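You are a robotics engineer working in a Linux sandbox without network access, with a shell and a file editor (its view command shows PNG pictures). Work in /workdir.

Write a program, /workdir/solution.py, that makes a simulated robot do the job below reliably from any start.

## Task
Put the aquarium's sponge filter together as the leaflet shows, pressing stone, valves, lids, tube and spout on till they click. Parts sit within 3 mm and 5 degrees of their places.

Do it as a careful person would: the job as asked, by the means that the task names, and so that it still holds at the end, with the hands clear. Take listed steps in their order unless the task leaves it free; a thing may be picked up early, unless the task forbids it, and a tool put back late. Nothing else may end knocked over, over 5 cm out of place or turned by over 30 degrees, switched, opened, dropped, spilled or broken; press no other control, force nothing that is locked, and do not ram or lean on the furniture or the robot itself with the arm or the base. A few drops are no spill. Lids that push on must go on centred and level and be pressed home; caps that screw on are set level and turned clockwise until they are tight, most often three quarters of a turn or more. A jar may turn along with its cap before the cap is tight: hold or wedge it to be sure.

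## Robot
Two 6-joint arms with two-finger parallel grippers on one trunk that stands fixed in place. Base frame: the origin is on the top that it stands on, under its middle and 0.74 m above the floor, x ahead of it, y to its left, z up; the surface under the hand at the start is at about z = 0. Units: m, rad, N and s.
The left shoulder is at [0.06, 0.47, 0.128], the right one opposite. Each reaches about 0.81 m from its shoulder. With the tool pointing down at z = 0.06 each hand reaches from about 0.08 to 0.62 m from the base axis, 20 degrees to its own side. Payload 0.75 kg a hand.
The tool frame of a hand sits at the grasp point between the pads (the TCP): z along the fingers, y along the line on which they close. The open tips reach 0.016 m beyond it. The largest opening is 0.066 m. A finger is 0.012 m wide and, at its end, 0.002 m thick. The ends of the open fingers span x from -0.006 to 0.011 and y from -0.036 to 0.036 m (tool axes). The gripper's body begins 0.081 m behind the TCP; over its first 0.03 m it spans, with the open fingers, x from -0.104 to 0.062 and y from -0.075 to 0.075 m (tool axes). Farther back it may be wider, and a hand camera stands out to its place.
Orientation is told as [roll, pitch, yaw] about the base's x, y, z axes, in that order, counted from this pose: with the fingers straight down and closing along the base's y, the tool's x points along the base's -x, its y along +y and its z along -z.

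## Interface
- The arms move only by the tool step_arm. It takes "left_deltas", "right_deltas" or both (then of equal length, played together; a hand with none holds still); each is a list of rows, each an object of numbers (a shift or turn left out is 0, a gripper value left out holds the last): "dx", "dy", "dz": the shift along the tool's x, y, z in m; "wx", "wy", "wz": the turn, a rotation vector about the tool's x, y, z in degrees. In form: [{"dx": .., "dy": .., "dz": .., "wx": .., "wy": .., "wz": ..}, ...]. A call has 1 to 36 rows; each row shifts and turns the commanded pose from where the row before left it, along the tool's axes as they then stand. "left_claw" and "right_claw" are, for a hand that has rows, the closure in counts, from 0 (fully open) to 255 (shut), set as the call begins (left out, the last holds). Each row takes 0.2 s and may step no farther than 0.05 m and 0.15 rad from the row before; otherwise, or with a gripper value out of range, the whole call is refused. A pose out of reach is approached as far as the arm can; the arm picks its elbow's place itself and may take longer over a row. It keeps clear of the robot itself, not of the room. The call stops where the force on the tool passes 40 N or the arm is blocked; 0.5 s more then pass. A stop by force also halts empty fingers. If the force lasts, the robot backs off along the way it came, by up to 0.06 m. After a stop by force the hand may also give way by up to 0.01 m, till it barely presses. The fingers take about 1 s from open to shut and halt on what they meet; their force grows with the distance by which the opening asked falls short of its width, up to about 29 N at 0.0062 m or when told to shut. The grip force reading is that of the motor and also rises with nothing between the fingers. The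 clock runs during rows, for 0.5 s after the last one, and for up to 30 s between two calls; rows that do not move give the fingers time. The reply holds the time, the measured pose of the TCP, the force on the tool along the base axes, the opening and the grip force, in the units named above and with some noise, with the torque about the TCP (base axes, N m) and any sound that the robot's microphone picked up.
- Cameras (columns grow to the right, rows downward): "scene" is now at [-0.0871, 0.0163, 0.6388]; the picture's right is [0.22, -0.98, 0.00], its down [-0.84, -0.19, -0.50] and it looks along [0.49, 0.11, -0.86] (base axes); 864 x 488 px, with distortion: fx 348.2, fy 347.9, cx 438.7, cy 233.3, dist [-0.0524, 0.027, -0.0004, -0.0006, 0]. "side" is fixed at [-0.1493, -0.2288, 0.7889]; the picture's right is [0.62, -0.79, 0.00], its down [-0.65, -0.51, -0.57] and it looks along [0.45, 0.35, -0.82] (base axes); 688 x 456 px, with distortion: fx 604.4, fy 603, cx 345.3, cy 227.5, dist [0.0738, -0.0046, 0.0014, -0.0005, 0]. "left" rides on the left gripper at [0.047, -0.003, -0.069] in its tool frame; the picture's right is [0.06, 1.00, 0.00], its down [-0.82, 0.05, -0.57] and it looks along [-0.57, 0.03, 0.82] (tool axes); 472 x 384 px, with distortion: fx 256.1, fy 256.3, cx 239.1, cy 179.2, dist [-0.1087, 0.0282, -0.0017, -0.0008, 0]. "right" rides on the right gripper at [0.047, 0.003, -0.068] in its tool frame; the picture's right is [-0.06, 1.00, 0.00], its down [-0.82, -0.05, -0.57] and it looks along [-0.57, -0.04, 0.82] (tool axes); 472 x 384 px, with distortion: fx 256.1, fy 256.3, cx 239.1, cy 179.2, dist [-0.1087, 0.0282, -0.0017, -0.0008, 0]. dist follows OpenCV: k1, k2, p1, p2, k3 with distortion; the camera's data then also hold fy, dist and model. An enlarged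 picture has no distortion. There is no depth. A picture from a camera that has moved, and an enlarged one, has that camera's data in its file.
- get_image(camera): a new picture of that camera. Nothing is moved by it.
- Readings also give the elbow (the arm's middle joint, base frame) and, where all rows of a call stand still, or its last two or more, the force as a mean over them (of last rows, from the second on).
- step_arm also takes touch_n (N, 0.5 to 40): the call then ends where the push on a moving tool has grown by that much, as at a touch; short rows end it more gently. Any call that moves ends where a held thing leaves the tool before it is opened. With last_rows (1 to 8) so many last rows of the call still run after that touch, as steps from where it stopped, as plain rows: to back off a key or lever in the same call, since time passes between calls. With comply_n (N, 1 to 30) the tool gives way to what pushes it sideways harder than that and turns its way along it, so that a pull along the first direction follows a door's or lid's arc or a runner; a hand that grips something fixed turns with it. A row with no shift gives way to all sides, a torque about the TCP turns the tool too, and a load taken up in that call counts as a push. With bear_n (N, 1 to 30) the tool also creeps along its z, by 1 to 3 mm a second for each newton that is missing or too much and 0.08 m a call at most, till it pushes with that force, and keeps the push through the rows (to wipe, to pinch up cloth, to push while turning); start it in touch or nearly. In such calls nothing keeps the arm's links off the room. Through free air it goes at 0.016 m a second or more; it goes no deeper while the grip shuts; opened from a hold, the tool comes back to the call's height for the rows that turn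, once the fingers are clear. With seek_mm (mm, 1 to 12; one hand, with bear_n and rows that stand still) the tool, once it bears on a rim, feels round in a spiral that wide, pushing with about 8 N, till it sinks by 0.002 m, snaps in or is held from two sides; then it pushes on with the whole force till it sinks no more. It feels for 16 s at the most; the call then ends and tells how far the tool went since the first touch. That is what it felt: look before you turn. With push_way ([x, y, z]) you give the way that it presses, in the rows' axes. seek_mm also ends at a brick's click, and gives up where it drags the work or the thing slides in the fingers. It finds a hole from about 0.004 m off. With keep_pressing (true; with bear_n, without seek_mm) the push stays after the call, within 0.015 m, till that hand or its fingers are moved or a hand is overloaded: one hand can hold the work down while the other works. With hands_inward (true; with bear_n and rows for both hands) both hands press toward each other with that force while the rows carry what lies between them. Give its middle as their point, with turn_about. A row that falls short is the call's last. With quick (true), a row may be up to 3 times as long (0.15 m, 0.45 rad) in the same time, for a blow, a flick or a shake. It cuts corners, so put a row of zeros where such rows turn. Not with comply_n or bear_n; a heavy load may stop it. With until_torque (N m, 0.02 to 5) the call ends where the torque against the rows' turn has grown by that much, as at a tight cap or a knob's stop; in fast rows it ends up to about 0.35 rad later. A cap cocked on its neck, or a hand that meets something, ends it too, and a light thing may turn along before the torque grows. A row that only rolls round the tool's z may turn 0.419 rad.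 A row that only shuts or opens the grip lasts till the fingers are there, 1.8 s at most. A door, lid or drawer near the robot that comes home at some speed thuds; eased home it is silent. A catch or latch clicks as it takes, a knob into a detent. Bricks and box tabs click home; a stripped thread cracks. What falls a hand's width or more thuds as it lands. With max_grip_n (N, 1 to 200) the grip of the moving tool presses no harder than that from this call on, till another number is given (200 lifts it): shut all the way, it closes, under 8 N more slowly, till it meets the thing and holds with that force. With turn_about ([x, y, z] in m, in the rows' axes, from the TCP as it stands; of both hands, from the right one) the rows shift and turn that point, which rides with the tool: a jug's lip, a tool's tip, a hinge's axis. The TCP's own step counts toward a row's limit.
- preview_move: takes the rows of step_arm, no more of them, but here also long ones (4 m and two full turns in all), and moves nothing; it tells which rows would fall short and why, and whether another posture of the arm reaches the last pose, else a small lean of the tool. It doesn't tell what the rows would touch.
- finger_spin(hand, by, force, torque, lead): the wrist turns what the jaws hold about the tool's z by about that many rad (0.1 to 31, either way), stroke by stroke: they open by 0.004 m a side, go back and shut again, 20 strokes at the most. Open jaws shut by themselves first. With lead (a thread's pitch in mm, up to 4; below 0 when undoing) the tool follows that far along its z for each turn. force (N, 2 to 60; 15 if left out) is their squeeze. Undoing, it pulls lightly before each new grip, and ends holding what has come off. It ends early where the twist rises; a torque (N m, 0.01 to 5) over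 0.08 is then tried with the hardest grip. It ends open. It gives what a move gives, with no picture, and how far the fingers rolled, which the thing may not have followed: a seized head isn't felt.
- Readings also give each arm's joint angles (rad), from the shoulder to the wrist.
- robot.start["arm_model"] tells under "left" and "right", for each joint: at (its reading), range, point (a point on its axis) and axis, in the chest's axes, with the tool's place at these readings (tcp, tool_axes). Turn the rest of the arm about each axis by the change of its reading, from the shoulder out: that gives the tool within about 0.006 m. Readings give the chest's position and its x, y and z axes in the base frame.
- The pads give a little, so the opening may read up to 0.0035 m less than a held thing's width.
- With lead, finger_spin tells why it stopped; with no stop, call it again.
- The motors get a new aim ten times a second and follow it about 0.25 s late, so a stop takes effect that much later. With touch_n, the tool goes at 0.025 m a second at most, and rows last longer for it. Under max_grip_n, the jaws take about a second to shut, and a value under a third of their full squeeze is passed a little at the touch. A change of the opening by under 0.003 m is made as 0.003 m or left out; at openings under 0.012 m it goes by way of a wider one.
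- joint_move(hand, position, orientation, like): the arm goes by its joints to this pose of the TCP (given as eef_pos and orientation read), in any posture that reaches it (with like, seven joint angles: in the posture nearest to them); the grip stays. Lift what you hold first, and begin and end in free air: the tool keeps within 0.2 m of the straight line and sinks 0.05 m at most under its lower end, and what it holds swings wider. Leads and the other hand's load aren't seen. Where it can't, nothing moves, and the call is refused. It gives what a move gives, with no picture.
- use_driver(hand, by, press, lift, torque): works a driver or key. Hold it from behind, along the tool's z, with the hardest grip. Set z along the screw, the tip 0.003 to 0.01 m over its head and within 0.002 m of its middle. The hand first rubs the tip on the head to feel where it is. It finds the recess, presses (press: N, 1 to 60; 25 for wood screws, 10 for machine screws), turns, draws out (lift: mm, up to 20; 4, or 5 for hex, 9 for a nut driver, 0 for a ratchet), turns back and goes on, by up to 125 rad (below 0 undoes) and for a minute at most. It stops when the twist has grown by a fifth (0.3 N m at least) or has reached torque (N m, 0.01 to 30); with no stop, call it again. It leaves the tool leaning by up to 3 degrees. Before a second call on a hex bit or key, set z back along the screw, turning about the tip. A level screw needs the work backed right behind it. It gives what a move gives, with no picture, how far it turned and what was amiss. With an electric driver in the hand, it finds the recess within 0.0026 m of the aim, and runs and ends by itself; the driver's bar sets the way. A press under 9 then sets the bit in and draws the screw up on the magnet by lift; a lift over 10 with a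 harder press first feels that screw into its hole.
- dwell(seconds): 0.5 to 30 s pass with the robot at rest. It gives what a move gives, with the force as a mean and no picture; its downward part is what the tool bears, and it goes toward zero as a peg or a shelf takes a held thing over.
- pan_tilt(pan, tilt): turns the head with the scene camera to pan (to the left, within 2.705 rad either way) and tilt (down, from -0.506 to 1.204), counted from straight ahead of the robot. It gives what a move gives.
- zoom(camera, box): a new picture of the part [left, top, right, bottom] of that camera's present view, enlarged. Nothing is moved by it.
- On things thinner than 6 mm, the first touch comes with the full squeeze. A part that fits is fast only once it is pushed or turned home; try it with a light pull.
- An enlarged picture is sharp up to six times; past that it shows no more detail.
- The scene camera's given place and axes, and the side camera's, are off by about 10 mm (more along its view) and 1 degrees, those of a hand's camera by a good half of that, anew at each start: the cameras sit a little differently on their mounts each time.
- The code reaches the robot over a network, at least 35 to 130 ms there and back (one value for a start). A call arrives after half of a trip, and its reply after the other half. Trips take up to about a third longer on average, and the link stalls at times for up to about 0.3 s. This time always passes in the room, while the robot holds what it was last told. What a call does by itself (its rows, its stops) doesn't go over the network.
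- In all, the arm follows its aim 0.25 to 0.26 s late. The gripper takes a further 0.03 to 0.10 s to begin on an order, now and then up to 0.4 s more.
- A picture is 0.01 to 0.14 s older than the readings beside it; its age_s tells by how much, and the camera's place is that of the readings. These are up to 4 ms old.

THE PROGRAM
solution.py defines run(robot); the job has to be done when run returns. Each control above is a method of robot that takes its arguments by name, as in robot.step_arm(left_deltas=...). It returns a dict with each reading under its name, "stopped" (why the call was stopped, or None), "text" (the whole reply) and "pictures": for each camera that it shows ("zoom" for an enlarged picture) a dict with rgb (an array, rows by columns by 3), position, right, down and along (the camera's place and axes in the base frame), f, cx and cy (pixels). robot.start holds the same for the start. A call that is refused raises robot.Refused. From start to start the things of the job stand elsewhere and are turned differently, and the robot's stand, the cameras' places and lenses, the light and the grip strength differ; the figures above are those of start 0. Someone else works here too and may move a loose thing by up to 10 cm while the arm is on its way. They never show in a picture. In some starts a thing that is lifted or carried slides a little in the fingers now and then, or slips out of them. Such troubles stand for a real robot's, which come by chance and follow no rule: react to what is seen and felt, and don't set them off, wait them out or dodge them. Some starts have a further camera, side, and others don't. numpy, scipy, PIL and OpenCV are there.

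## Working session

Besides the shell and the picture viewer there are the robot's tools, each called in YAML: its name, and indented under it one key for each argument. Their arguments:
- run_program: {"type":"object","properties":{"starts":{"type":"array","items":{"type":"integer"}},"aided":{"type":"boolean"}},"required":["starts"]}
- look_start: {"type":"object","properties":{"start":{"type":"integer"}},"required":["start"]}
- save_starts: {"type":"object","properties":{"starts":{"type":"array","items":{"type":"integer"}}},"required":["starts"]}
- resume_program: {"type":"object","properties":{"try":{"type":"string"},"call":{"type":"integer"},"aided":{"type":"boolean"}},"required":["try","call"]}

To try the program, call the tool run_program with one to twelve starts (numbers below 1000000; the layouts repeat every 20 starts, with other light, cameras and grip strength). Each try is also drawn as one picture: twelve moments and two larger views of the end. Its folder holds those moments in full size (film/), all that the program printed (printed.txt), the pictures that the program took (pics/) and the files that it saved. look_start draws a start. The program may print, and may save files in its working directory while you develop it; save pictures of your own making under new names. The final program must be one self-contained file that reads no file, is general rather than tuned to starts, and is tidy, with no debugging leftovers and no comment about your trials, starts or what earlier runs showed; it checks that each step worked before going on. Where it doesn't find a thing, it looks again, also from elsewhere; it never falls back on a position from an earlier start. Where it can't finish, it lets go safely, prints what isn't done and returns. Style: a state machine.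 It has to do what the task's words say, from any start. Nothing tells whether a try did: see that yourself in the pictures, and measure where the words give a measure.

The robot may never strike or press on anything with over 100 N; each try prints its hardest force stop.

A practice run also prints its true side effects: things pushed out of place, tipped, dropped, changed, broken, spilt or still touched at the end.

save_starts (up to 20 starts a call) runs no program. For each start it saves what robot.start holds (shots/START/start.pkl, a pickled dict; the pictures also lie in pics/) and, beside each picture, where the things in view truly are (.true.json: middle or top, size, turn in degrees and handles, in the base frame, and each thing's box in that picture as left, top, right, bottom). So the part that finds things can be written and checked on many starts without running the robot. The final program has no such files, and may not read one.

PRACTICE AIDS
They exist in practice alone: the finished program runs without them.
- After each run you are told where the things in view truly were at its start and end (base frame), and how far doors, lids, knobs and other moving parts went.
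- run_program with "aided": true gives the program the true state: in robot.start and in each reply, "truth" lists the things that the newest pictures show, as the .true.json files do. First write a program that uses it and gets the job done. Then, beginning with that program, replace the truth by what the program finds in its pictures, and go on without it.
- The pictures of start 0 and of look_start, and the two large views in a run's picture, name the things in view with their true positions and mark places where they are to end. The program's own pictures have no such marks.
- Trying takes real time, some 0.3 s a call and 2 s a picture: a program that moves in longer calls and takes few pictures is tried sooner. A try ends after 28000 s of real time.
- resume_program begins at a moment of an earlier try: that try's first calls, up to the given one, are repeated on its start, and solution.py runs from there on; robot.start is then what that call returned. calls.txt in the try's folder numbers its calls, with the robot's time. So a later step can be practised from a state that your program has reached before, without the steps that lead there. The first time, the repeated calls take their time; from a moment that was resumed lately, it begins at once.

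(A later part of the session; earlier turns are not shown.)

```bash
cd /workdir; cat src/55_hand.py src/60_terrain.py src/62_finder.py src/65_plan.py
```

```text
# ---------------------------------------------------------------------------
# The cameras, and the hands in the chart's coordinates
# ---------------------------------------------------------------------------

class Lens:
    """Takes enlarged pictures of given points with one of the robot's cameras."""

    def __init__(self, robot, name):
        self.robot, self.name = robot, name
        data = robot.start["pictures"][name]
        self.size = np.array(data["rgb"].shape[1::-1])
        self.focal, self.centre = data["f"], np.array([data["cx"], data["cy"]])
        self.bulge = data.get("dist", (0.0, 0.0))[:2]

    def frame_up(self, camera, points, margin):
        """The box of the camera's view that holds the points, with a margin in metres."""
        local = carry(inverse(camera), points)
        depth = np.maximum(local[:, 2:], 0.02)
        flat = np.clip(local[:, :2] / depth, -1.3, 1.3)
        square = (flat ** 2).sum(axis=1, keepdims=True)
        pixels = self.centre + self.focal * flat * (1 + self.bulge[0] * square + self.bulge[1] * square ** 2)
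        low = np.clip((pixels - self.focal * margin / depth).min(axis=0), 0, self.size)
        high = np.clip((pixels + self.focal * margin / depth).max(axis=0), 0, self.size)
        half = self.size * max(((high - low) / self.size).max(), 1 / 6) / 2
        middle = np.clip((low + high) / 2, half, self.size - half)
        return np.r_[middle - half, middle + half]

    def zoom(self, box):
        return self.robot.zoom(camera=self.name, box=[int(round(edge)) for edge in box])["pictures"]["zoom"]

    def shoot(self, box, source):
        return Picture(self.zoom(box), source)

    def panorama(self, count, source):
        """The whole view, pieced together from so many enlarged pictures a side."""
        span = self.size / count * 1.12
        corners = np.array(list(itertools.product(*np.linspace(0, self.size - span, count).T)))
        return Picture(stitch([self.zoom([*corner, *corner + span]) for corner in corners]), source)


def stitch(tiles):
    """One picture's data from those of several that were taken from the same pose."""
    focal = np.median([tile["f"] for tile in tiles])
    boxes = np.array([(np.array([(0, 0), tile["rgb"].shape[1::-1]]) - (tile["cx"], tile["cy"])) * focal / tile["f"]
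                      for tile in tiles])
    low, high = boxes[:, 0].min(axis=0), boxes[:, 1].max(axis=0)
    size = (high - low).astype(int)
    rgb = np.full((size[1], size[0], 3), np.median(tiles[0]["rgb"], axis=(0, 1)), np.uint8)
    for tile, box in zip(tiles, boxes):
        placing = np.c_[np.eye(2) * focal / tile["f"], box[0] - low]
        cv2.warpAffine(np.ascontiguousarray(tile["rgb"]), placing, size, rgb, borderMode=cv2.BORDER_TRANSPARENT)
    return dict(tiles[0], rgb=rgb, f=focal, cx=-low[0], cy=-low[1])


class Head:
    """The scene camera. Its true pose is the given one plus a drift in its own axes."""

    def __init__(self, robot, chart):
        self.robot, self.chart, self.lens = robot, chart, Lens(robot, "scene")
        self.drift = Drift(chart, scatter((9, 9, 14), 1.0))
        self.given = np.eye(4)

    @property
    def camera(self):
        return self.given @ nudged(np.eye(4), self.drift.twist)

    def sensitivity(self, point):
        return self.chart.columns(self.drift, lever(point - self.given[:3, 3]) @ both(self.given[:3, :3]))

    def own_blockers(self):
        return []

    def overlook(self, pan, tilt):
        self.robot.pan_tilt(pan=pan, tilt=tilt)
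        picture = self.lens.panorama(3, self)
        self.given, picture.pose = picture.pose, picture.pose @ inverse(self.given) @ self.camera
        return picture


class Hand(Arm):
    """An arm with its camera. Its true pose is its reading plus three drifts: errors of the
    joints' zeros, a twist that turns with the waist, and one that belongs to the present posture."""

    MIDDLE_POSTURE = np.array([0.0, 0.1, 1.7, 0.0, 1.35, 0.0])

    def __init__(self, robot, side, chart):
        super().__init__(robot, side)
        self.chart, self.lens = chart, Lens(robot, side)
        self.given_mount = inverse(self.reading) @ Picture(robot.start["pictures"][side]).pose
        self.mount = self.given_mount
        self.zeros = Drift(chart, np.diag((np.array([1, 1.2, 1.2, 3.5, 2, 3.5]) * DEG) ** 2))
        self.steady, self.local = Drift(chart, scatter(7, 1.5)), Drift(chart, scatter(1.6, 0.5))
        self.middle_shifts = self.kinematics.forward(self.MIDDLE_POSTURE)[1] * np.c_[[1, 1, 1, 0, 0, 0]]
        self.last_look = self.reading

    def drift_effects(self, joints):
        """How the joints' zeros, and how the other two drifts, move the tool in this posture."""
        waist = both(turn(self.kinematics.axes[0] * joints[0]))
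        return self.kinematics.forward(joints)[1] - waist @ self.middle_shifts, waist

    def drift(self, joints):
        by_zeros, waist = self.drift_effects(joints)
        return by_zeros @ self.zeros.twist + waist @ (self.steady.twist + self.local.twist)

    def pose_at(self, joints):
        return nudged(self.kinematics.forward(joints)[0], self.drift(joints))

    @property
    def pose(self):
        return nudged(self.reading, self.drift(self.joints))

    @property
    def yaw(self):
        return yaw_of(self.pose @ frame(axes=TOOL_DOWN))

    @property
    def camera(self):
        return self.pose @ self.mount

    def sensitivity(self, point):
        by_zeros, waist = (lever(point - self.pose[:3, 3]) @ part for part in self.drift_effects(self.joints))
        columns = self.chart.columns
        return columns(self.zeros, by_zeros) + columns(self.steady, waist) + columns(self.local, waist)

    def own_blockers(self):
        return [(finger_shape(self.gap), self.pose, 0.8 * MM)]

    def calibrate(self):
        """Find how the camera really sits on the hand, from the open fingers' edges."""
        fingers = finger_shape(self.gap)
        fingers.hulls = []
        picture = self.lens.shoot(self.lens.frame_up(self.given_mount, fingers.points, 10 * MM), self)
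        picture.pose = self.given_mount
        trials = [frame(picture.eye * (1 - scale)) for scale in (0.86, 0.93, 1.0, 1.07, 1.14)]
        fits = [refine(fingers, guess, np.eye(4), scatter(5, 0.5), [picture], (), (2, 1.5, 1, 0.7, 0.5, 0.3, 0.2))
                for guess in slide(fingers, trials, picture, (), 18 * MM, 5)]
        best = max(fits, key=lambda fit: fit.merit, default=None)
        if best is None or best.support < 0.7:
            return False
        self.mount = inverse(best.pose) @ self.given_mount
        return True

    def look(self, points, margin):
        """An enlarged picture of the points."""
        return self.place(self.lens.shoot(self.lens.frame_up(self.camera, points, margin), self))

    def overlook(self):
        return self.place(self.lens.panorama(2, self))

    def place(self, picture):
        """Give the picture its pose. The farther the hand has gone, the less its last drift holds."""
        change = twist_between(self.last_look, self.reading)
        keep = np.exp(-np.linalg.norm(change / [0.3, 0.3, 0.3, 1.0, 1.0, 6.0]))
        self.chart.forget(self.local, self.local.spread, keep)
        self.local.twist = keep * self.local.twist
        self.last_look = self.reading
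        picture.pose = self.camera
        return picture

    def solve(self, pose, near=None):
        """Joint angles that truly give the pose, in the same posture; or None."""
        joints = self.joints if near is None else near
        for _ in range(3):
            if joints is not None:
                joints = self.kinematics.solve(nudged(pose, -self.drift(joints)), joints)
        return joints

    def posture(self, pose, stretch=0.98):
        """Workable joint angles that truly give the pose; or None."""
        joints = self.kinematics.guess(pose)
        for _ in range(2):
            if joints is not None:
                joints = self.kinematics.posture(nudged(pose, -self.drift(joints)), stretch)
        return joints

    def leaning_posture(self, pose, pivot):
        """Joint angles for the pose, leant about the pivot as far as the reach demands."""
        outward = unit((pivot - self.kinematics.pivots[0]) * (1, 1, 0))
        for lean in np.arange(0, 42, 3) * DEG:
            joints = self.posture(swung(pose, turn(lean * np.cross(outward, UP)), pivot), 0.985)
            if joints is not None:
                return joints
        return None

    def settle(self, pose, point=(0, 0, 0), sideways=0.6, upward=1.2, short=0.0):
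        """Bring a point of the tool to its place in the pose, within so many millimetres;
        or to where a dip of the shoulder by `short` will take it there."""
        give = np.r_[np.array([sideways, sideways, upward]) * MM, np.array([0.9, 0.9, 1.2]) * DEG]
        joints = self.solve(pose)
        if joints is None:
            return False
        return self.trim(joints - self.shoulder_dip(joints, short), np.asarray(point, float), give)


# ---------------------------------------------------------------------------
# Room for the hand
# ---------------------------------------------------------------------------

@functools.cache
def gripper_points(gap):
    """Points on the lower side of the fingers, the camera and the body (tool frame)."""
    def sheet(xs, ys, z, pitch):
        grids = [np.linspace(low, high, int((high - low) / pitch) + 2) for low, high in (xs, ys)]
        return [(x, y, z) for x, y in itertools.product(*grids)]

    points, half = [], gap / MM / 2
    levels = np.arange(16, -81, -6)
    outline = [np.interp(-levels, (-16, 8, 40, 65), sizes) for sizes in
               ((-2, -10, -22, -24), (10, 14, 22, 26), (0, 2, 4, 4), (2, 13, 30, 42))]
    for z, back, front, inner, outer in zip(levels, *outline):
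        finger = np.array(sheet((back, front), (half + inner, half + outer), z, 8))
        points += [*finger, *finger * (1, -1, 1)]
    points += sheet((28, 68), (-24, 24), -55, 8) + sheet((-104, 62), (-75, 75), -81, 8)
    for z in range(-95, -140, -14):
        points += [point for point in sheet((-104, 68), (-75, 75), z, 8)
                   if point[0] in (-104, 68) or abs(point[1]) == 75]
    return np.array(points) * MM


class Terrain:
    """A map of how high things stand on the table."""

    CELL = 2 * MM
    ORIGIN = np.array([-0.15, -0.75])
    CELLS = (750, 450)
    MARGINS = np.array([0, 2, 4, 6, 10, 14, 20]) * MM

    def __init__(self, things):
        self.things = things
        self.heights = np.zeros(self.CELLS, np.float32)
        ring = np.array([(np.cos(angle), np.sin(angle), 0) for angle in np.arange(12) * np.pi / 6])
        lumps = [0.055 * ring + 0.03 * UP, 0.03 * ring + 0.6 * UP]   # the robot's own mast
        lumps += [0.065 * ring + (0.06, y, 0.19) for y in (-0.47, 0.47)]   # and its shoulders
        lumps += [carry(thing.pose, lump) for thing in things for lump in thing.kind.shape.lumps]
        for lump in sorted(lumps, key=lambda lump: lump[:, 2].max()):
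            cv2.fillConvexPoly(self.heights, cv2.convexHull(self.cells(lump)), float(lump[:, 2].max()))
        self._grown = {}

    def cells(self, points):
        cells = np.round((np.asarray(points)[..., :2] - self.ORIGIN) / self.CELL).astype(np.int32)
        return np.clip(cells, 0, np.array(self.CELLS[::-1], np.int32) - 1)

    def height(self, points, margin):
        """The highest top within the margin of each point."""
        size = 2 * int(round(margin / self.CELL)) + 1
        if size not in self._grown:
            self._grown[size] = cv2.dilate(self.heights, cv2.getStructuringElement(cv2.MORPH_ELLIPSE, (size, size)))
        cells = self.cells(points)
        return self._grown[size][cells[..., 1], cells[..., 0]]

    def floor(self, points):
        """The level of what things at these points stand on."""
        inside = np.zeros(len(points), bool)
        for tray in self.things:
            if tray.kind is TRAY:
                inside |= np.abs(carry(inverse(tray.pose), points)[:, :2]).max(axis=1) < 0.097
        return inside * TRAY_FLOOR

    def clearance(self, points):
        """How far each point keeps from everything, on its way straight down to where it is."""
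        clear, free = np.full(len(points), -self.CELL), np.ones(len(points), bool)
        for margin in self.MARGINS:
            tops = self.height(points, margin)
            free &= points[:, 2] >= tops + np.where(tops > 0, margin / 2, 0)
            clear[free] = margin
        return clear

    def lift_needed(self, points, margin):
        """By how much the points have to rise to pass over everything by the margin."""
        return (self.height(points, margin) + margin - points[..., 2]).max()


# ---------------------------------------------------------------------------
# Finding things in a wide picture of the table
# ---------------------------------------------------------------------------

class Finder:
    """Checks the chart against a picture, and searches it for what the chart lacks."""

    PITCH = 70 * MM
    LOOSE = scatter((12, 12, 0.5), (0.3, 0.3, 8))

    def __init__(self, chart, picture):
        self.chart, self.picture = chart, picture

    def update(self, things):
        for thing in things:
            if thing.known and self.chart.exposure(thing, self.picture) > 0.6:
                thing.placed = self.chart.observe(thing, [self.picture], scatter((2, 2, 0.2), (0.2, 0.2, 2)))
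        for thing in things:
            if not thing.known:
                self.find(thing)

    def unexplained(self):
        """A mask of the pixels that no charted thing accounts for."""
        mask = np.ones(self.picture.size[::-1], np.uint8)
        solids = [(thing.kind.shape, thing.pose, 0) for thing in self.chart.known]
        for shape, pose, _ in solids + self.picture.source.own_blockers():
            for lump in shape.lumps:
                pixels = self.picture.project(carry(pose, lump))[0]
                cv2.fillConvexPoly(mask, cv2.convexHull(pixels.round().astype(np.int32)), 0)
        return cv2.erode(mask, np.ones((3, 3), np.uint8))

    def spots(self, kind):
        """Places in view about which such a thing may stand."""
        ahead = np.arange(*((0.36, 0.65) if kind is LEAFLET else (0.03, 0.60)), self.PITCH)
        spots = np.array(list(itertools.product(ahead, np.arange(-0.42, 0.65, self.PITCH), [0.0])))
        return spots[self.picture.contains(self.picture.project(spots + kind.middle[2] * UP)[0])]

    def matches(self, kind, shape, stances):
        """(score, pose) wherever the shape's edges and paints match what is still unexplained."""
        picture = self.picture
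        shrink = max(2, round(kind.grain * picture.focal / (1.2 * picture.eye[2])))
        free = self.unexplained()[::shrink, ::shrink]
        edges, paints = picture.edge_maps(shrink), picture.paint_maps()[:, ::shrink, ::shrink]
        maps = np.where(free, edges, 0.3), np.where(free, paints, 0.5)
        painted = paints[[np.bincount(np.r_[shape.paints, PALE]).argmax()]] * free
        for spot in self.spots(kind):
            pixel, depth = picture.project(spot + kind.middle[2] * UP)
            cell = shrink * depth / picture.focal
            radius = int(0.62 * self.PITCH / cell) + 1
            area = shift_scores(painted, np.array([0]), pixel[None] / shrink, radius).sum() * cell ** 2
            if area < 0.2 * min(kind.radius, self.PITCH) ** 2 and kind is not LEAFLET:
                continue
            for pose in (frame(spot) @ stance for stance in stances):
                middle = carry(pose, kind.middle)
                for score, shift in best_shifts(shape, pose, picture, (), maps, shrink, radius, 2):
                    moved = picture.on_level(picture.project(middle)[0] + shift, middle[2])
                    yield score, frame(moved - middle) @ pose

    def grounded(self, kind, pose, terrain):
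        """The pose moved along the line of sight till it rests on the table or a tray; or None
        where that place is taken."""
        middle = carry(pose, kind.middle)
        level = terrain.floor(middle[None])[0]
        height = level + middle[2] - carry(pose, kind.corners)[:, 2].min() + kind.corners[:, 2].min()
        place = self.picture.on_level(self.picture.project(middle)[0], height)
        taken = terrain.height(place, 0.3 * kind.radius) > 15 * MM or (level > 0 and kind is TRAY)
        return None if taken and (kind is not TRAY or level > 0) else frame(place - middle) @ pose

    def find(self, thing):
        kind, picture, chart = thing.kind, self.picture, self.chart
        picture.pose = picture.source.camera
        shape, terrain, guesses, fits = chart.outfit(thing), Terrain(chart.known), [], []
        for _, pose in sorted(self.matches(kind, shape, kind.stances()), key=lambda match: -match[0])[:400]:
            pose = self.grounded(kind, pose, terrain) if len(guesses) < 8 else None
            if pose is not None and all(kind.distance(pose, other) > 5 * kind.grain for other in guesses):
                guesses.append(pose)
        for pose in guesses:
            thing.put(pose, self.LOOSE)
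            if chart.exposure(thing, picture) > 0.5:
                fits.append(refine(shape, pose, pose, chart.expectation(thing, picture)[1], [picture],
                                   chart.blockers(thing, picture), np.geomspace(kind.grain / MM, 0.4, 6)))
        self.fits = fits
        fits = [fit for fit in fits if fit.credible and fit.support > 0.52 and fit.tint > 0.5]
        fit = max(fits, key=lambda fit: fit.merit, default=None)
        pose = fit and self.grounded(kind, upright(fit.pose[:3, 3], yaw_of(fit.pose)), terrain)
        if pose is not None:
            thing.put(pose, self.LOOSE)
        thing.placed = pose is not None and chart.observe(thing, [picture])


# ---------------------------------------------------------------------------
# Choosing grips
# ---------------------------------------------------------------------------

PINCH = np.array([3.0, 0.0, 10.0]) * MM   # where the pads meet a thing, tool frame
YAWS = np.arange(-180, 180, 15) * DEG


class Grip:
    """A way to hold a standing thing: the hand's heading, its lean, and how good that is."""

    def __init__(self, hand, kind, yaw, pitch=0.0, score=0.0):
        self.hand, self.kind, self.yaw, self.pitch, self.score = hand, kind, yaw, pitch, score

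    def tool(self, pose):
        axes = turn(self.yaw * UP) @ turn((0, -self.pitch, 0)) @ TOOL_DOWN
        return frame(carry(pose, (0, 0, self.kind.hold - PINCH[2])), axes) @ frame(-PINCH)


def rate(grip, pose, terrain, gap, rise):
    """Score the grip on a thing in this pose; None where it lacks reach or room."""
    tool = grip.tool(pose)
    room = terrain.clearance(carry(tool, gripper_points(round(gap, 3)))) / MM
    joints = grip.hand.posture(tool) if room.min() >= 0 else None
    if joints is None or grip.hand.posture(raised(tool, rise)) is None:
        return None
    crowding = (1 - room / 20) ** 4
    arm = grip.hand.kinematics
    stretched = 40 * max(0, np.linalg.norm(arm.wrist(raised(tool, 0.05))) / arm.span - 0.92)
    rolled = max(0, abs(joints[5]) - 2.6) * 5 + 0.15 * abs(joints[5])
    grip.score = -(10 * crowding.max() + 0.15 * crowding.sum() + stretched + rolled + 3 * abs(grip.pitch))
    grip.score -= 5 * hidden_share(grip.kind, pose, carry(tool, grip.hand.mount[:3, 3]), terrain.things)
    return grip


def hidden_share(kind, pose, eye, things):
    """How much of the ground round a thing's near side other things hide from the eye."""
    toward = unit((eye - pose[:3, 3]) * (1, 1, 0))
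    ring = [turn(angle * UP) @ toward * (kind.radius + 3 * MM) for angle in np.linspace(-1.5, 1.5, 9)]
    near = [(thing.kind.shape, thing.pose, 0.0) for thing in things
            if thing.kind is not FOOT and np.linalg.norm(thing.middle[:2] - eye[:2]) < 0.1]
    return blocked(near, eye, pose[:3, 3] + ring + 15 * MM * UP).mean()


def grips(hand, kind, pose, terrain, gap, rise, yaws=YAWS, pitch=0.0):
    """All workable grips, the best first."""
    rated = (rate(Grip(hand, kind, yaw, pitch), pose, terrain, gap, rise) for yaw in yaws)
    return sorted(filter(None, rated), key=lambda grip: -grip.score)


def opening(kind, room):
    return min(kind.width + room, Arm.WIDEST)


def headings(kind, pose):
    """The headings from which the hand may take a thing; one that has to point has two."""
    if kind.facing is None:
        return YAWS
    return yaw_of(pose) + kind.facing * DEG + np.array([0, np.pi])


class Plan:
    """A part, the grip that takes it, and the grip that leaves it: on its seat, or on a spot
    from which it can be taken again."""

    def __init__(self, part, take, leave, spot=None):
        self.part, self.take, self.leave, self.spot = part, take, leave, spot
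        self.score = take.score + leave.score


class Planner:
    """Finds the best way to bring one loose part to its seat."""

    def __init__(self, hands, things, part, step, seat):
        self.hands, self.part, self.kind = hands, part, part.kind
        self.terrain = Terrain([thing for thing in things if thing is not part])
        gap, rise = opening(self.kind, 10 * MM), step.depth + 12 * MM
        self.seat = seat
        self.seatings = {hand: grips(hand, self.kind, seat, self.terrain, gap, rise, headings(self.kind, seat))
                         for hand in hands}

    def takes(self, hand, pose, yaws, pitch=0.0):
        return grips(hand, self.kind, pose, self.terrain, opening(self.kind, 22 * MM), 20 * MM, yaws, pitch)

    def seat_with(self, take, pose):
        """The best plan that seats the part, taken so from this pose; or None."""
        plans = [Plan(self.part, take, seating) for seating in self.seatings[take.hand] if not take.pitch]
        if self.kind.facing is not None:
            heading = take.yaw - yaw_of(pose)
            plans = [plan for plan in plans if np.cos(plan.leave.yaw - yaw_of(self.seat) - heading) > 0]
            for plan in plans:
                plan.score -= 1.0 - np.cos(heading - self.kind.facing * DEG)
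        return best(plans)

    def direct(self, pose):
        """The best plan that seats the part from this pose in one go, or None."""
        return best(self.seat_with(take, pose) for hand in self.hands if self.seatings[hand]
                    for take in self.takes(hand, pose, headings(self.kind, pose))[:2])

    def spots(self, giver):
        """Level, open places that the giver and a hand that can seat the part both reach."""
        takers = [hand for hand in self.hands if self.seatings[hand]] or [giver]
        ground = np.array(list(itertools.product(np.arange(0.10, 0.42, 0.01), np.arange(-0.3, 0.45, 0.01), [0.0])))
        cost = np.zeros(len(ground))
        for hands in ([giver], takers):
            reach = np.min([np.linalg.norm((ground - hand.kinematics.pivots[0])[:, :2], axis=1) for hand in hands], 0)
            cost += np.maximum(0, reach - 0.5) * 60 + np.maximum(0, 0.25 - reach) * 60
        for margin, level, penalty in ((10 * MM, 0, 100), (20 * MM, 0, 1), (50 * MM, 30 * MM, 1),
                                       (80 * MM, 90 * MM, 1.5), (110 * MM, 120 * MM, 0.5)):
            cost += penalty * (self.terrain.height(ground, margin + self.kind.radius) > level)
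        cost += 3 * np.linalg.norm(ground - self.seat[:3, 3], axis=1)
        cost += 60 * np.maximum(0, 0.19 - np.linalg.norm(ground, axis=1))
        cost += 100 * (self.terrain.floor(ground) > 0)
        chosen = []
        for index in np.argsort(cost)[:200]:
            if cost[index] < 100 and all(np.linalg.norm(ground[index] - other) > 0.025 for other in chosen):
                chosen.append(ground[index])
        return chosen[:10]

    def stand_with(self, take, pose):
        """The best plan that sets the part, taken so, down where a direct plan can take it; or None."""
        plans = []
        for spot in self.spots(take.hand):
            leaves = grips(take.hand, self.kind, frame(spot), self.terrain, opening(self.kind, 14 * MM),
                           20 * MM, YAWS[::2], take.pitch)
            for leave in leaves[:1 if self.kind.facing is None else 3]:
                stand = upright(spot, yaw_of(pose) + leave.yaw - take.yaw)
                onward = self.direct(stand)
                if onward:
                    plans.append(Plan(self.part, take, leave, stand))
                    plans[-1].score += onward.score - onward.leave.score
        return best(plans)

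    def relay(self):
        """The best plan that moves the part to where a direct plan can take it, or None."""
        pose, plan = self.part.pose, None
        for pitch, giver in itertools.product(np.array([0, 15, 25, 35]) * DEG, self.hands):
            for take in self.takes(giver, pose, headings(self.kind, pose), pitch)[:1]:
                if not plan or plan.score < take.score - 2:
                    plan = best([plan, self.stand_with(take, pose)])
        return plan


def best(plans):
    return max(filter(None, plans), key=lambda plan: plan.score, default=None)
```

```bash
cd /workdir; cat dev/trace.py dev/logw.py dev/aid.py dev/build.py; cat dev/obsview.py; cat dev/calib3.py
```

```text
import sys, traceback
TR=[]
def tr(*a): TR.append(' '.join(str(x) for x in a))
def now(): 
    return next((r['t'] for n,k,r in reversed(ROBOT.log) if 't' in r),0)
def ncall(): return sum(1 for n,k,r in ROBOT.log[1:] if r)
def truth_of(kind,near):
    c=[t for t in (ROBOT.truth or []) if NAMES.get(t['name']) is kind]
    return min(c,key=lambda t:np.linalg.norm(np.array(t['centre'][:2])-near[:2])) if c else None
def tstr(kind,near):
    t=truth_of(kind,near); return t and f"T({t['centre'][0]*1e3:.0f},{t['centre'][1]*1e3:.0f},b{t['foot_top_z'][0]*1e3:.0f},tilt{t['tilt']},yaw{t['yaw']:.0f})"
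_obs=Chart.observe
def observe(self,thing,pictures,slack=None):
    m=Chart.match; fits=[]
    def spy(s,t,p):
        prior=t.pose; f=m(s,t,p); fits.append((f,twist_between(prior,f.pose))); return f
    Chart.match=spy
    try: ok=_obs(self,thing,pictures,slack)
    finally: Chart.match=m
    n=sum(1 for e in ROBOT.log if e[0]=='obs')
    for f,d in fits: tr(f'     obs{n} {thing.kind.name:14s} n={f.count:3d} sup={f.support:.2f} tint={f.tint:.2f} sur={f.surprise:4.1f} d={tw(d)} ok={ok}')
    src=pictures[0].source
    ROBOT.mark('obs',kind=thing.kind.name,pose=fits[-1][0].pose,post=thing.pose,camera=pictures[0].pose,gap=getattr(src,'gap',None),mount=getattr(src,'mount',None),held=thing.carrier is src,ok=ok,support=fits[-1][0].support,state=STATE[0],step=JOB.steps.index(JOB.step) if JOB.step else -1,side=getattr(src,'side','scene'),others=[(t.kind.name,t.pose) for t in self.things if t.known and t is not thing])
    return ok
Chart.observe=observe
STATE=['']
def wrap_state(name):
    f=getattr(Job,name)
    def g(self):
        STATE[0]=name; tr(f'== {name} {self.step.kind.name if self.step else ""} t={now():.0f} call={ncall()}'); r=f(self)
        if name=='choose' and self.plan and self.step:
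            p=self.plan; tr(f'   plan {p.take.hand.side} take {p.take.yaw/DEG:.0f}/{p.take.pitch/DEG:.0f} ({p.take.score:.1f}) leave {p.leave.yaw/DEG:.0f} ({p.leave.score:.1f}) spot {None if p.spot is None else p.spot[:3,3]/MM}')
        return r
    setattr(Job,name,g)
def where(h,tag):
    st=JOB.step; s=''
    if h.load and st and JOB.plan.spot is None:
        r=inverse(st.place(JOB.foot))@h.load.pose; s=f"at {r[:3,3]/MM} tilt {tilt_of(r)/DEG:.1f} {tstr(h.load.kind,h.load.pose[:3,3])}"
    else: s=f'tip {carry(h.pose,h.TIP)/MM}'
    snd=[l for l in h.reply['text'].split('\n') if 'heard' in l]
    tr(f"   {tag} {s} F {h.force} gap {h.gap/MM:.1f} {snd or ''} {h.stopped or ''}")
def wrap_worker(name,show=lambda a,k:''):
    f=getattr(Worker,name)
    def g(self,*a,**k):
        c=ncall(); r=f(self,*a,**k); where(self,f'{name}{show(a,k)} -> {r} ({ncall()-c})'); return r
    setattr(Worker,name,g)
wrap_worker('settle'); wrap_worker('tap'); wrap_worker('bear',lambda a,k:f'({a[1]})'); wrap_worker('travel'); wrap_worker('spread'); wrap_worker('regard'); wrap_worker('pick')
_note=Arm.note
def note(self,reply):
    _note(self,reply)
    snd=[l for l in reply['text'].split('\n') if 'heard' in l]
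    if (snd or reply['stopped']) and 'ROBOT' in globals(): tr('   !!',self.side,snd,reply['stopped'])
Arm.note=note
_drive=Arm.drive
def drive(self,aims,rest=1,loaded=False,**o):
    q0,l0=self.joints.copy(),self.lead.copy(); r=_drive(self,aims,rest,loaded,**o)
    ROBOT.mark('drive',side=self.side,q0=q0,lead0=l0,aim=np.array(aims[-1]),n=len(aims),q1=self.joints.copy(),loaded=loaded,by=sys._getframe(1).f_code.co_name); return r
Arm.drive=drive
def cal(h,tag,part):
    pics=[h.look(JOB.foot.corners,5*MM),h.look(part.corners,10*MM)]
    ROBOT.mark('cal',tag=tag,step=JOB.steps.index(JOB.step),foot=JOB.foot.pose,part=part.pose,camera=h.camera,mount=h.mount,gap=h.gap,side=h.side,truth=ROBOT.truth,seated=[(i,s.part.pose) for i,s in enumerate(JOB.steps) if s.done])
_let_go=Worker.let_go
def let_go(self,carrier=None):
    part=self.load
    if carrier and CAL: self.bear(self.joints,0,rows=3); cal(self,'held',part)
    _let_go(self,carrier)
    if carrier and CAL: cal(self,'free',part)
Worker.let_go=let_go
CAL=False
_print=print
def print(*a): tr('PRINT',*a); _print(*a)
def survey_truth(self):
    "aided stand-in for the scene camera"
    truth=ROBOT.get_image(camera='scene')['truth']
    pool=[t for t in [self.foot]+self.trays+self.parts if not t.carrier]
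    fixed=[t for t in self.parts if t.carrier]
    cands=[t for t in truth if t['name'] in NAMES]
    for th in fixed:
        c=[t for t in cands if NAMES[t['name']] is th.kind]
        if c: cands.remove(min(c,key=lambda t:np.linalg.norm(np.array(t['centre'])-th.middle)))
    for th in pool:
        c=[t for t in cands if NAMES[t['name']] is th.kind]
        if not c: tr('   missing',th.kind.name); continue
        t=min(c,key=lambda t:np.linalg.norm(np.array(t['centre'])-th.middle)); cands.remove(t)
        if t['tilt']>10: tr('   TILTED',t)
        th.put(true_pose(t),scatter((3,3,0.4),(0.2,0.2,3)))
    return self.choose
_find=Finder.find
def find(self,thing):
    _find(self,thing); fs=sorted(self.fits,key=lambda f:-f.merit)
    tr(f'   find {thing.kind.name} {thing.known} {thing.pose[:3,3]/MM} {yaw_of(thing.pose)/DEG:.0f}',' '.join(f'{f.support:.2f}/{f.tint:.2f}' for f in fs[:3]),tstr(thing.kind,thing.pose[:3,3]))
Finder.find=find
LAST={}
def watch(truth,t):
    seen={}
    for x in truth or []:
        if x['name'] in NAMES: seen.setdefault(x['name'],[]).append(x)
    held=[h.load.kind for h in JOB.hands if h.load] if 'JOB' in globals() else []
    for n,xs in seen.items():
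        old=LAST.setdefault(n,[]); cap=2 if n in('ceramic block','strainer lid') else 1
        for x in xs:
            c=np.array(x['centre']); d=[np.linalg.norm(c-np.array(o['centre'])) for o in old]
            if len(old)<cap and (not d or min(d)>0.03): old.append(x); continue
            i=int(np.argmin(d))
            if (d[i]>0.004 or abs(x['tilt']-old[i]['tilt'])>10) and NAMES[n] not in held: tr(f"   MOVED t={t} {n} {old[i]['centre']} yaw {old[i]['yaw']} -> {x['centre']} yaw {x['yaw']} tilt {x['tilt']}"); old[i]=x
            elif NAMES[n] in held: old[i]=x
Log.watch=staticmethod(watch)
def main(robot):
    global ROBOT,JOB
    ROBOT=robot
    if AIDED: Job.survey=survey_truth
    for n in STATES: wrap_state(n)
    JOB=Job(robot)
    try: JOB.run()
    except Exception: tr(traceback.format_exc()); _print(traceback.format_exc()[-600:])
    finally:
        open('trace.txt','w').write('\n'.join(TR)+'\n')
STATES='prepare survey search choose fetch relay thread press release check push recover finish'.split()
AIDED=False
import pickle, time
np.set_printoptions(precision=2,suppress=True,linewidth=170)
class Log:
    def __init__(s,robot):
        s.r=robot; s.start=robot.start; s.log=[('start',{},s.slim(robot.start))]; s.Refused=robot.Refused; s.truth=robot.start.get('truth')
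    def slim(s,r):
        r=dict(r)
        if 'pictures' in r: r['pictures']={c:{k:v for k,v in p.items() if k!='rgb'} for c,p in r['pictures'].items()}
        return r
    def __getattr__(s,n):
        def f(**k):
            r=getattr(s.r,n)(**k); s.log.append((n,k,s.slim(r))); s.truth=r.get('truth'); s.watch(s.truth,r.get('t')); return r
        return f
    def mark(s,name,**k): s.log.append((name,k,{}))
    def save(s): pickle.dump(s.log,open('log.pkl','wb'))
def run(robot):
    robot=Log(robot)
    try: main(robot)
    finally: robot.save()
NAMES={'weighted filter foot':FOOT,'air stone':STONE,'air valve':AIR_VALVE,'check valve':CHECK_VALVE,'ceramic block':CERAMIC,'strainer lid':LID,'black coarse sponge':BLACK_SPONGE,'blue fine sponge':BLUE_SPONGE,'lift tube':TUBE,'outlet spout':SPOUT,'rinsing tray':TRAY,'small parts tray':TRAY,'filter leaflet':LEAFLET}
def true_pose(t):
    k=NAMES[t['name']]; F=upright((t['centre'][0],t['centre'][1],t['foot_top_z'][0]),t['yaw']*DEG)
    if k is LEAFLET: return F@upright((0,-0.0965,0),np.pi/2)
    return F@frame((0,{SPOUT:0.0085,AIR_VALVE:0.0025}.get(k,0),0))
def things_from_truth(chart,truth,noise=0.0):
    out=[]; rng=np.random.default_rng(0)
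    for t in truth:
        if t['name'] in NAMES:
            th=Thing(chart,NAMES[t['name']]); P=true_pose(t); P[:2,3]+=rng.normal(size=2)*noise
            th.put(P,scatter((6,6,0.4),(0.2,0.2,4))); out.append(th)
    return out
def tw(v): return '['+' '.join(f'{x:5.1f}' for x in np.r_[v[:3]/MM,v[3:]/DEG])+']'
import glob,sys,os
"build.py [upto] [extra files]: concatenates src into solution.py"
upto=sys.argv[1]; s=''
for f in sorted(glob.glob('/workdir/src/*.py')):
    if os.path.basename(f)[:2]<=upto: s+=open(f).read()
for f in sys.argv[2:]: s+='\n\n'+open(f).read()
open('/workdir/solution.py','w').write(s)
from shapefit import *
globals().update(lib('69')); exec(open('/workdir/dev/aid.py').read())
from mont import mont
KINDS={k.name:k for k in NAMES.values()}
def observations(run):
    L=loadlog(run); out=[]
    for n,k,r in L:
        if n=='zoom': z=r['pictures']['zoom']; truth=r.get('truth')
        if n=='obs': out.append(dict(k,file=z['file'],truth=truth))
    return out
def pic_of(o):
    p=Picture(loadpic(o['file'])); p.pose=o['camera']; return p
def fingers_of(o): return [(finger_shape(o['gap']),o['camera']@inverse(o['mount']),0.8*MM)] if o.get('mount') is not None else []
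if __name__=='__main__':
    O=observations(sys.argv[1])
    if len(sys.argv)==2: print(' '.join(f"{i}:{o['kind'][:3]}{o['kind'].split()[-1][:1]}" for i,o in enumerate(O)))
    else:
        ims=[]
        for i in map(int,sys.argv[4:]):
            o=O[i]; p=pic_of(o); im=draw(p,[(KINDS[o['kind']].shape,o['pose'])],fingers_of(o)); cv2.putText(im,str(i),(5,25),0,0.8,(0,255,255),2); ims.append(im)
        mont(ims,int(sys.argv[2]),int(sys.argv[3]))
from calview import *
import inspect, scipy.sparse as sp
from obsview import observations, pic_of, KINDS
exec(open('/workdir/dev/models.py').read())
PAR={n:{k:v.default for k,v in inspect.signature(f).parameters.items()} for n,f in MODELS.items()}
P0={n:dict(p) for n,p in PAR.items()}
FIX={('foot','pad')}
TIGHT={'h':0.15,'ct':0.1,'cf':0.3,'pt':0.3,'nt':0.3,'nr':0.2}
def make_views(runs,loose=2):
    V=[]; offs={}
    for run in runs:
        for c in [c for c in cals(run) if c['step']>=9]:
            items=[dict(kind='foot',pose=np.eye(4),key=None)]; bl=[]
            back=inverse(c['foot'])
            for i,P in c['seated']+[(c['step'],c['part'])]:
                st=STEPS[i]; rel=back@P; pose=st.seat@upright((0,0,0),yaw_of(rel))
                if st.kind.name in MODELS and not (c['tag']=='held' and i==c['step'] and st.kind is CERAMIC):
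                    offs.setdefault((run,i),dict(pose=pose,prior=pose,spread=scatter(*( ((0.8,0.8,0.02),(0.05,0.05,5)) if st.kind in (CERAMIC,BLACK_SPONGE,BLUE_SPONGE) else ((0.1,0.1,0.05),(0.1,0.1,5))))))
                    items.append(dict(kind=st.kind.name,key=(run,i)))
                else: bl.append((st.kind.shape,rel,1.0*MM))
            cam=back@c['camera']; pics=pics_of(c)
            V.append(dict(items=items,cam=cam,prior=cam,pics=pics,bl=bl,gap=c['gap'],mount=c['mount'],name=f"{run}:{c['step']}{c['tag'][0]}",spread=scatter(4,1.5)))
        O=[o for o in observations(run) if o['ok'] and o['kind'] in MODELS and (o['state']=='fetch' and not o['held'] and o['step']>=9)]
        for o in O[::loose]:
            back=inverse(o['pose']); cam=back@o['camera']
            bl=[(KINDS[k].shape,back@P,0.7*MM) for k,P in o['others'] if np.linalg.norm(P[:3,3]-o['pose'][:3,3])<0.12]
            V.append(dict(items=[dict(kind=o['kind'],pose=np.eye(4),key=None)],cam=cam,prior=cam,pics=[pic_of(o)],bl=bl,gap=o['gap'],mount=o['mount'],name=f"{run}:{o['kind'][:7]}",spread=scatter(5,0.7)))
    return V,offs
def adjust(V,offs,widths,fixed=False):
    names=[] if fixed else [(n,k) for n in PAR for k in PAR[n] if n in ('lift tube','spout') and any(it['kind']==n for v in V for it in v['items'])]
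    keys=list(offs); n=len(names); N=n+6*len(keys)+6*len(V)
    for width in widths:
        SH={m:MODELS[m](**PAR[m]) for m in PAR}; ALT={(m,k):MODELS[m](**{**PAR[m],k:PAR[m][k]+1e-4}) for m,k in names}
        blocks=[]
        for vi,v in enumerate(V):
            poses=[it['pose'] if it['key'] is None else offs[it['key']]['pose'] for it in v['items']]
            fing=[(finger_shape(v['gap']),v['cam']@inverse(v['mount']),0.8*MM)]
            for pic in v['pics']:
                pic.pose=v['cam']
                for it,pose in zip(v['items'],poses):
                    sh=SH[it['kind']]
                    s=EdgeSamples(sh,pose,pic,fing+v['bl']+[(SH[o['kind']],p,-0.3*MM) for o,p in zip(v['items'],poses) if o is not it])
                    if len(s)<4: continue
                    eye=carry(inverse(pose),pic.eye); P=sh.outline(eye)[0]; cols=[]; vals=[]
                    for j,(m,k) in enumerate(names):
                        if m==it['kind']:
                            Q=ALT[m,k].outline(eye)[0]
                            if len(Q)==len(P): cols.append(j); vals.append(((((Q-P)[s.kept]/1e-4)@pose[:3,:3].T)*s.push).sum(1))
                    if it['key']: b=n+6*keys.index(it['key']); cols+=range(b,b+6); vals+=list(s.jacobian.T)
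                    b=n+6*len(keys)+6*vi; cols+=range(b,b+6); vals+=list(-np.c_[s.push,np.cross(s.world-pic.eye,s.push)].T)
                    vals=np.array(vals).T
                    J=sp.csr_matrix((vals.ravel(),np.tile(cols,len(s)),np.arange(len(s)+1)*len(cols)),shape=(len(s),N))
                    w=np.maximum(width*MM,0.8/s.scale)
                    blocks.append((J,*s.peaks(3*np.median(w)),w,np.full(len(s),list(PAR).index(it['kind']))))
        J=sp.vstack([b[0] for b in blocks]).tocsr(); O,S,W,KI=[np.concatenate([b[i] for b in blocks]) for i in (1,2,3,4)]
        Pm=np.zeros((N,N)); mv=np.zeros(N)
        for j,(m,k) in enumerate(names): Pm[j,j]=1/(TIGHT.get(k,1.0)*0.3)**2; mv[j]=PAR[m][k]-P0[m][k]
        for i,o in enumerate([offs[k] for k in keys]+V):
            sl=slice(n+6*i,n+6*i+6); Pm[sl,sl]=np.linalg.inv(o['spread']); mv[sl]=twist_between(o['prior'],o.get('pose',o.get('cam')))
        step=np.zeros(N)
        for _ in range(6):
            seen,cr=match_edges(O,S,J@step,W); w=J.T.multiply(cr/(2*W)**2).tocsr(); I=(w@J).toarray()+Pm
            step=np.linalg.solve(I,w@seen-Pm@mv)
        for j,(m,k) in enumerate(names): PAR[m][k]+=step[j]
        for i,o in enumerate([offs[k] for k in keys]+V):
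            f='pose' if 'pose' in o else 'cam'; o[f]=nudged(o[f],step[n+6*i:n+6*i+6])
        print(width,'support',{list(PAR)[i][:7]:round(float(cr[KI==i].mean()),2) for i in np.unique(KI)},flush=True)
if __name__=='__main__':
    V,offs=make_views(sys.argv[1:]); print(len(V),'views')
    adjust(V,offs,(1.5,1.0),fixed=True)
    adjust(V,offs,(1.0,0.7,0.5,0.4,0.3,0.25,0.2,0.2))
    for m in ('lift tube','spout'): print(m,','.join(f'{k}={v:.2f}' for k,v in PAR[m].items()))
    for k,o in offs.items(): k[1]>8 and print(k,tw(twist_between(o['prior'],o['pose'])))
    for v in V: v['files']=None; v['pics']=[(p.rgb,p.focal,p.centre) for p in v['pics']]; v['bl']=None
    pickle.dump((PAR,V,offs),open('/tmp/calib.pkl','wb'))
```

run_program:
  starts: [44,45,46,47]
  aided: true

```text
start 44: the program ran to its end; ended at 714 s after 405 calls; force stops 0; side effects: none; picture: runs/016_start44/film.png
truly, at the start (base frame, m): weighted filter foot middle [0.259, 0.134, 0.019], turned 100.0 degrees; ceramic block middle [0.413, 0.123, 0.018], turned 121.0 degrees; black coarse sponge middle [0.355, 0.339, 0.037], turned -90.0 degrees; ceramic block middle [0.309, -0.025, 0.022], turned -89.0 degrees; blue fine sponge middle [0.366, -0.074, 0.037], turned -89.0 degrees; strainer lid middle [0.305, 0.405, 0.052], turned -90.0 degrees; strainer lid middle [0.317, -0.141, 0.052], turned -89.0 degrees; air stone middle [0.233, 0.409, 0.019], turned -90.0 degrees; lift tube middle [0.244, -0.044, 0.074], turned -89.0 degrees; outlet spout middle [0.237, -0.124, 0.028], turned -89.0 degrees; air valve middle [0.23, 0.347, 0.021], turned -90.0 degrees; check valve middle [0.233, 0.285, 0.023], turned -90.0 degrees; rinsing tray middle [0.305, -0.083, 0.011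], turned -89.0 degrees; small parts tray middle [0.293, 0.347, 0.006], turned -90.0 degrees; filter leaflet middle [0.622, 0.139, 0.133], turned -90.0 degrees
truly, at the end (base frame, m): weighted filter foot middle [0.259, 0.134, 0.019], turned 100.0 degrees; ceramic block middle [0.269, 0.081, 0.03], turned 121.0 degrees; black coarse sponge middle [0.354, 0.34, 0.037], turned -90.0 degrees; ceramic block middle [0.309, -0.025, 0.022], turned -89.0 degrees; blue fine sponge middle [0.366, -0.074, 0.037], turned -89.0 degrees; strainer lid middle [0.304, 0.406, 0.052], turned -90.0 degrees; strainer lid middle [0.317, -0.141, 0.052], turned -89.0 degrees; air stone middle [0.259, 0.134, 0.041], turned -105.0 degrees; lift tube middle [0.244, -0.044, 0.074], turned -89.0 degrees; outlet spout middle [0.237, -0.124, 0.028], turned -89.0 degrees; air valve middle [0.294, 0.14, 0.041], turned 100.0 degrees; check valve middle [0.291, 0.14, 0.069], turned -60.0 degrees; green soccer jersey middle [0.153, 0.826, 0.032], its own corners (two of the hem, then the upper outer ends) [[0.161, 0.808, 0.021], [0.167, 0.829, 0.001], [0.093, 0.845, 0.001], [0.257, 0.85, 0.007]], the middle of its top edge [0.156, 0.888, 0.001], 19% lying open; small parts tray middle [0.292, 0.348, 0.006], turned -90.0 degrees
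Setback: the ceramic block is not where it was
Setback: the ceramic block is not where it was
Setback: the ceramic block is not where it was
Setback: the ceramic block is not where it was
Setback: the ceramic block is not where it was
Setback: the ceramic block is not where it was
Setback: the ceramic block is not where it was
Setback: the ceramic block is not where it was
Setback: the ceramic block is not where it was
Setback: the ceramic block is not where it was
Setback: the ceramic block is not where it was
Setback: the ceramic block is not where it was
Setback: the ceramic block is not where it was
Setback: the ceramic block is not where it was
Not done: ceramic block
Not done: strainer lid
Not done: strainer lid
Not done: black sponge
Not done: blue sponge
Not done: lift tube
Not done: spout

start 45: the program ran to its end; ended at 1449 s after 934 calls; force stops 0; side effects: none; picture: runs/016_start45/film.png
truly, at the start (base frame, m): weighted filter foot middle [0.26, 0.132, 0.019], turned 52.0 degrees; ceramic block middle [0.4, 0.175, 0.018], turned 126.0 degrees; black coarse sponge middle [0.362, 0.347, 0.037], turned -90.0 degrees; ceramic block middle [0.305, -0.037, 0.022], turned -90.0 degrees; blue fine sponge middle [0.362, -0.087, 0.037], turned -90.0 degrees; strainer lid middle [0.312, 0.413, 0.052], turned -90.0 degrees; strainer lid middle [0.312, -0.153, 0.052], turned -90.0 degrees; air stone middle [0.24, 0.417, 0.019], turned -90.0 degrees; lift tube middle [0.24, -0.055, 0.074], turned -90.0 degrees; outlet spout middle [0.231, -0.135, 0.028], turned -90.0 degrees; air valve middle [0.237, 0.355, 0.021], turned -90.0 degrees; check valve middle [0.24, 0.293, 0.023], turned -90.0 degrees; rinsing tray middle [0.3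, -0.095, 0.011], turned -90.0 degrees; filter leaflet middle [0.58, 0.053, 0.133], turned -96.0 degrees; small parts tray middle [0.3, 0.355, 0.006], turned -90.0 degrees
truly, at the end (base frame, m): weighted filter foot middle [0.26, 0.132, 0.019], turned 51.0 degrees; ceramic block middle [0.226, 0.09, 0.03], turned 66.0 degrees; black coarse sponge middle [0.226, 0.09, 0.086], turned -119.0 degrees; ceramic block middle [0.294, 0.174, 0.03], turned -74.0 degrees; blue fine sponge middle [0.362, -0.087, 0.037], turned -90.0 degrees; strainer lid middle [0.226, 0.09, 0.078], turned -134.0 degrees; strainer lid middle [0.294, 0.175, 0.078], turned 30.0 degrees; air stone middle [0.26, 0.132, 0.041], turned -131.0 degrees; lift tube middle [0.24, -0.055, 0.074], turned -90.0 degrees; outlet spout middle [0.231, -0.135, 0.028], turned -90.0 degrees; air valve middle [0.288, 0.11, 0.041], turned 51.0 degrees; check valve middle [0.286, 0.112, 0.069], turned -93.0 degrees; green soccer jersey middle [0.153, 0.826, 0.032], its own corners (two of the hem, then the upper outer ends) [[0.161, 0.808, 0.021], [0.167, 0.829, 0.001], [0.093, 0.845, 0.001], [0.257, 0.85, 0.007]], the middle of its top edge [0.156, 0.888, 0.001], 19% lying open; small parts tray middle [0.299, 0.356, 0.006], turned -90.0 degrees
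Setback: the ceramic block is not where it was
Setback: the ceramic block is not where it was
Setback: the strainer lid is not where it was
Setback: the black sponge is not on its seat
Setback: no way is seen to bring the black sponge
Setback: no way is seen to bring the black sponge
Setback: no way is seen to bring the black sponge
Setback: no way is seen to bring the black sponge
Setback: no way is seen to bring the black sponge
Setback: no way is seen to bring the black sponge
Setback: no way is seen to bring the black sponge
Setback: no way is seen to bring the black sponge
Setback: no way is seen to bring the black sponge
Setback: no way is seen to bring the black sponge
Not done: black sponge
Not done: blue sponge
Not done: lift tube
Not done: spout

start 46: the program ran to its end; ended at 700 s after 423 calls; force stops 0; side effects: none; picture: runs/016_start46/film.png
truly, at the start (base frame, m): weighted filter foot middle [0.202, 0.064, 0.019], turned 16.0 degrees; ceramic block middle [0.255, 0.197, 0.022], turned -90.0 degrees; black coarse sponge middle [0.312, 0.247, 0.037], turned -90.0 degrees; ceramic block middle [0.265, -0.109, 0.022], turned -93.0 degrees; blue fine sponge middle [0.319, -0.162, 0.037], turned -93.0 degrees; strainer lid middle [0.262, 0.313, 0.052], turned -90.0 degrees; strainer lid middle [0.265, -0.226, 0.052], turned -93.0 degrees; air stone middle [0.19, 0.317, 0.019], turned -90.0 degrees; lift tube middle [0.199, -0.124, 0.074], turned -93.0 degrees; outlet spout middle [0.186, -0.203, 0.028], turned -93.0 degrees; air valve middle [0.187, 0.255, 0.021], turned -90.0 degrees; check valve middle [0.19, 0.193, 0.023], turned -90.0 degrees; filter leaflet middle [0.59, -0.041, 0.133], turned -91.0 degrees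; rinsing tray middle [0.256, -0.167, 0.011], turned -93.0 degrees; small parts tray middle [0.25, 0.255, 0.006], turned -90.0 degrees
truly, at the end (base frame, m): weighted filter foot middle [0.202, 0.064, 0.019], turned 16.0 degrees; ceramic block middle [0.151, 0.048, 0.03], turned -30.0 degrees; black coarse sponge middle [0.311, 0.248, 0.037], turned -90.0 degrees; ceramic block middle [0.265, -0.109, 0.022], turned -93.0 degrees; blue fine sponge middle [0.319, -0.162, 0.037], turned -93.0 degrees; strainer lid middle [0.23, 0.255, 0.052], turned -90.0 degrees; strainer lid middle [0.265, -0.226, 0.052], turned -93.0 degrees; air stone middle [0.202, 0.064, 0.041], turned -119.0 degrees; lift tube middle [0.199, -0.124, 0.074], turned -93.0 degrees; outlet spout middle [0.186, -0.203, 0.028], turned -93.0 degrees; air valve middle [0.212, 0.03, 0.041], turned 17.0 degrees; check valve middle [0.211, 0.032, 0.069], turned -120.0 degrees; green soccer jersey middle [0.103, 0.726, 0.032], its own corners (two of the hem, then the upper outer ends) [[0.111, 0.708, 0.021], [0.117, 0.729, 0.001], [0.042, 0.745, 0.001], [0.207, 0.75, 0.007]], the middle of its top edge [0.106, 0.788, 0.001], 19% lying open
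Setback: the ceramic block is not where it was
Setback: the ceramic block is not where it was
Setback: the ceramic block is not where it was
Setback: the ceramic block is not where it was
Setback: the ceramic block is not where it was
Setback: the ceramic block is not where it was
Setback: the ceramic block is not where it was
Setback: the ceramic block is not where it was
Setback: the ceramic block is not where it was
Setback: the ceramic block is not where it was
Setback: the ceramic block is not where it was
Setback: the ceramic block is not where it was
Setback: the ceramic block is not where it was
Setback: the ceramic block is not where it was
Not done: ceramic block
Not done: strainer lid
Not done: strainer lid
Not done: black sponge
Not done: blue sponge
Not done: lift tube
Not done: spout

start 47: the program ran to its end; ended at 771 s after 428 calls; force stops 0; side effects: none; picture: runs/016_start47/film.png
truly, at the start (base frame, m): weighted filter foot middle [0.221, 0.133, 0.019], turned -162.0 degrees; ceramic block middle [0.365, 0.173, 0.018], turned 125.0 degrees; black coarse sponge middle [0.341, 0.322, 0.037], turned -106.0 degrees; ceramic block middle [0.307, -0.002, 0.022], turned -91.0 degrees; blue fine sponge middle [0.363, -0.053, 0.037], turned -91.0 degrees; strainer lid middle [0.293, 0.408, 0.052], turned -87.0 degrees; strainer lid middle [0.312, -0.119, 0.052], turned -91.0 degrees; air stone middle [0.221, 0.408, 0.019], turned -87.0 degrees; lift tube middle [0.241, -0.019, 0.074], turned -91.0 degrees; outlet spout middle [0.231, -0.099, 0.028], turned -91.0 degrees; air valve middle [0.221, 0.346, 0.021], turned -87.0 degrees; check valve middle [0.227, 0.284, 0.023], turned -87.0 degrees; rinsing tray middle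 [0.301, -0.06, 0.011], turned -91.0 degrees; filter leaflet middle [0.592, 0.065, 0.133], turned -90.0 degrees; small parts tray middle [0.284, 0.349, 0.006], turned -87.0 degrees
truly, at the end (base frame, m): weighted filter foot middle [0.22, 0.133, 0.019], turned -162.0 degrees; ceramic block middle [0.272, 0.151, 0.03], turned 125.0 degrees; black coarse sponge middle [0.34, 0.322, 0.037], turned -106.0 degrees; ceramic block middle [0.307, -0.002, 0.022], turned -91.0 degrees; blue fine sponge middle [0.363, -0.053, 0.037], turned -91.0 degrees; strainer lid middle [0.292, 0.408, 0.052], turned -87.0 degrees; strainer lid middle [0.312, -0.119, 0.052], turned -91.0 degrees; air stone middle [0.22, 0.133, 0.041], turned -134.0 degrees; lift tube middle [0.241, -0.019, 0.074], turned -91.0 degrees; outlet spout middle [0.231, -0.099, 0.028], turned -91.0 degrees; air valve middle [0.209, 0.167, 0.041], turned -162.0 degrees; check valve middle [0.21, 0.164, 0.069], turned -134.0 degrees; green soccer jersey middle [0.153, 0.826, 0.032], its own corners (two of the hem, then the upper outer ends) [[0.161, 0.808, 0.021], [0.167, 0.829, 0.001], [0.093, 0.845, 0.001], [0.257, 0.85, 0.007]], the middle of its top edge [0.156, 0.888, 0.001], 19% lying open; small parts tray middle [0.283, 0.349, 0.006], turned -87.0 degrees
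Setback: the ceramic block is not where it was
Setback: the ceramic block is not where it was
Setback: the ceramic block is not where it was
Setback: the ceramic block is not where it was
Setback: the ceramic block is not where it was
Setback: the ceramic block is not where it was
Setback: the ceramic block is not where it was
Setback: the ceramic block is not where it was
Setback: the ceramic block is not where it was
Setback: the ceramic block is not where it was
Setback: the ceramic block is not where it was
Setback: the ceramic block is not where it was
Setback: the ceramic block is not where it was
Setback: the ceramic block is not where it was
Not done: ceramic block
Not done: strainer lid
Not done: strainer lid
Not done: black sponge
Not done: blue sponge
Not done: lift tube
Not done: spout
```

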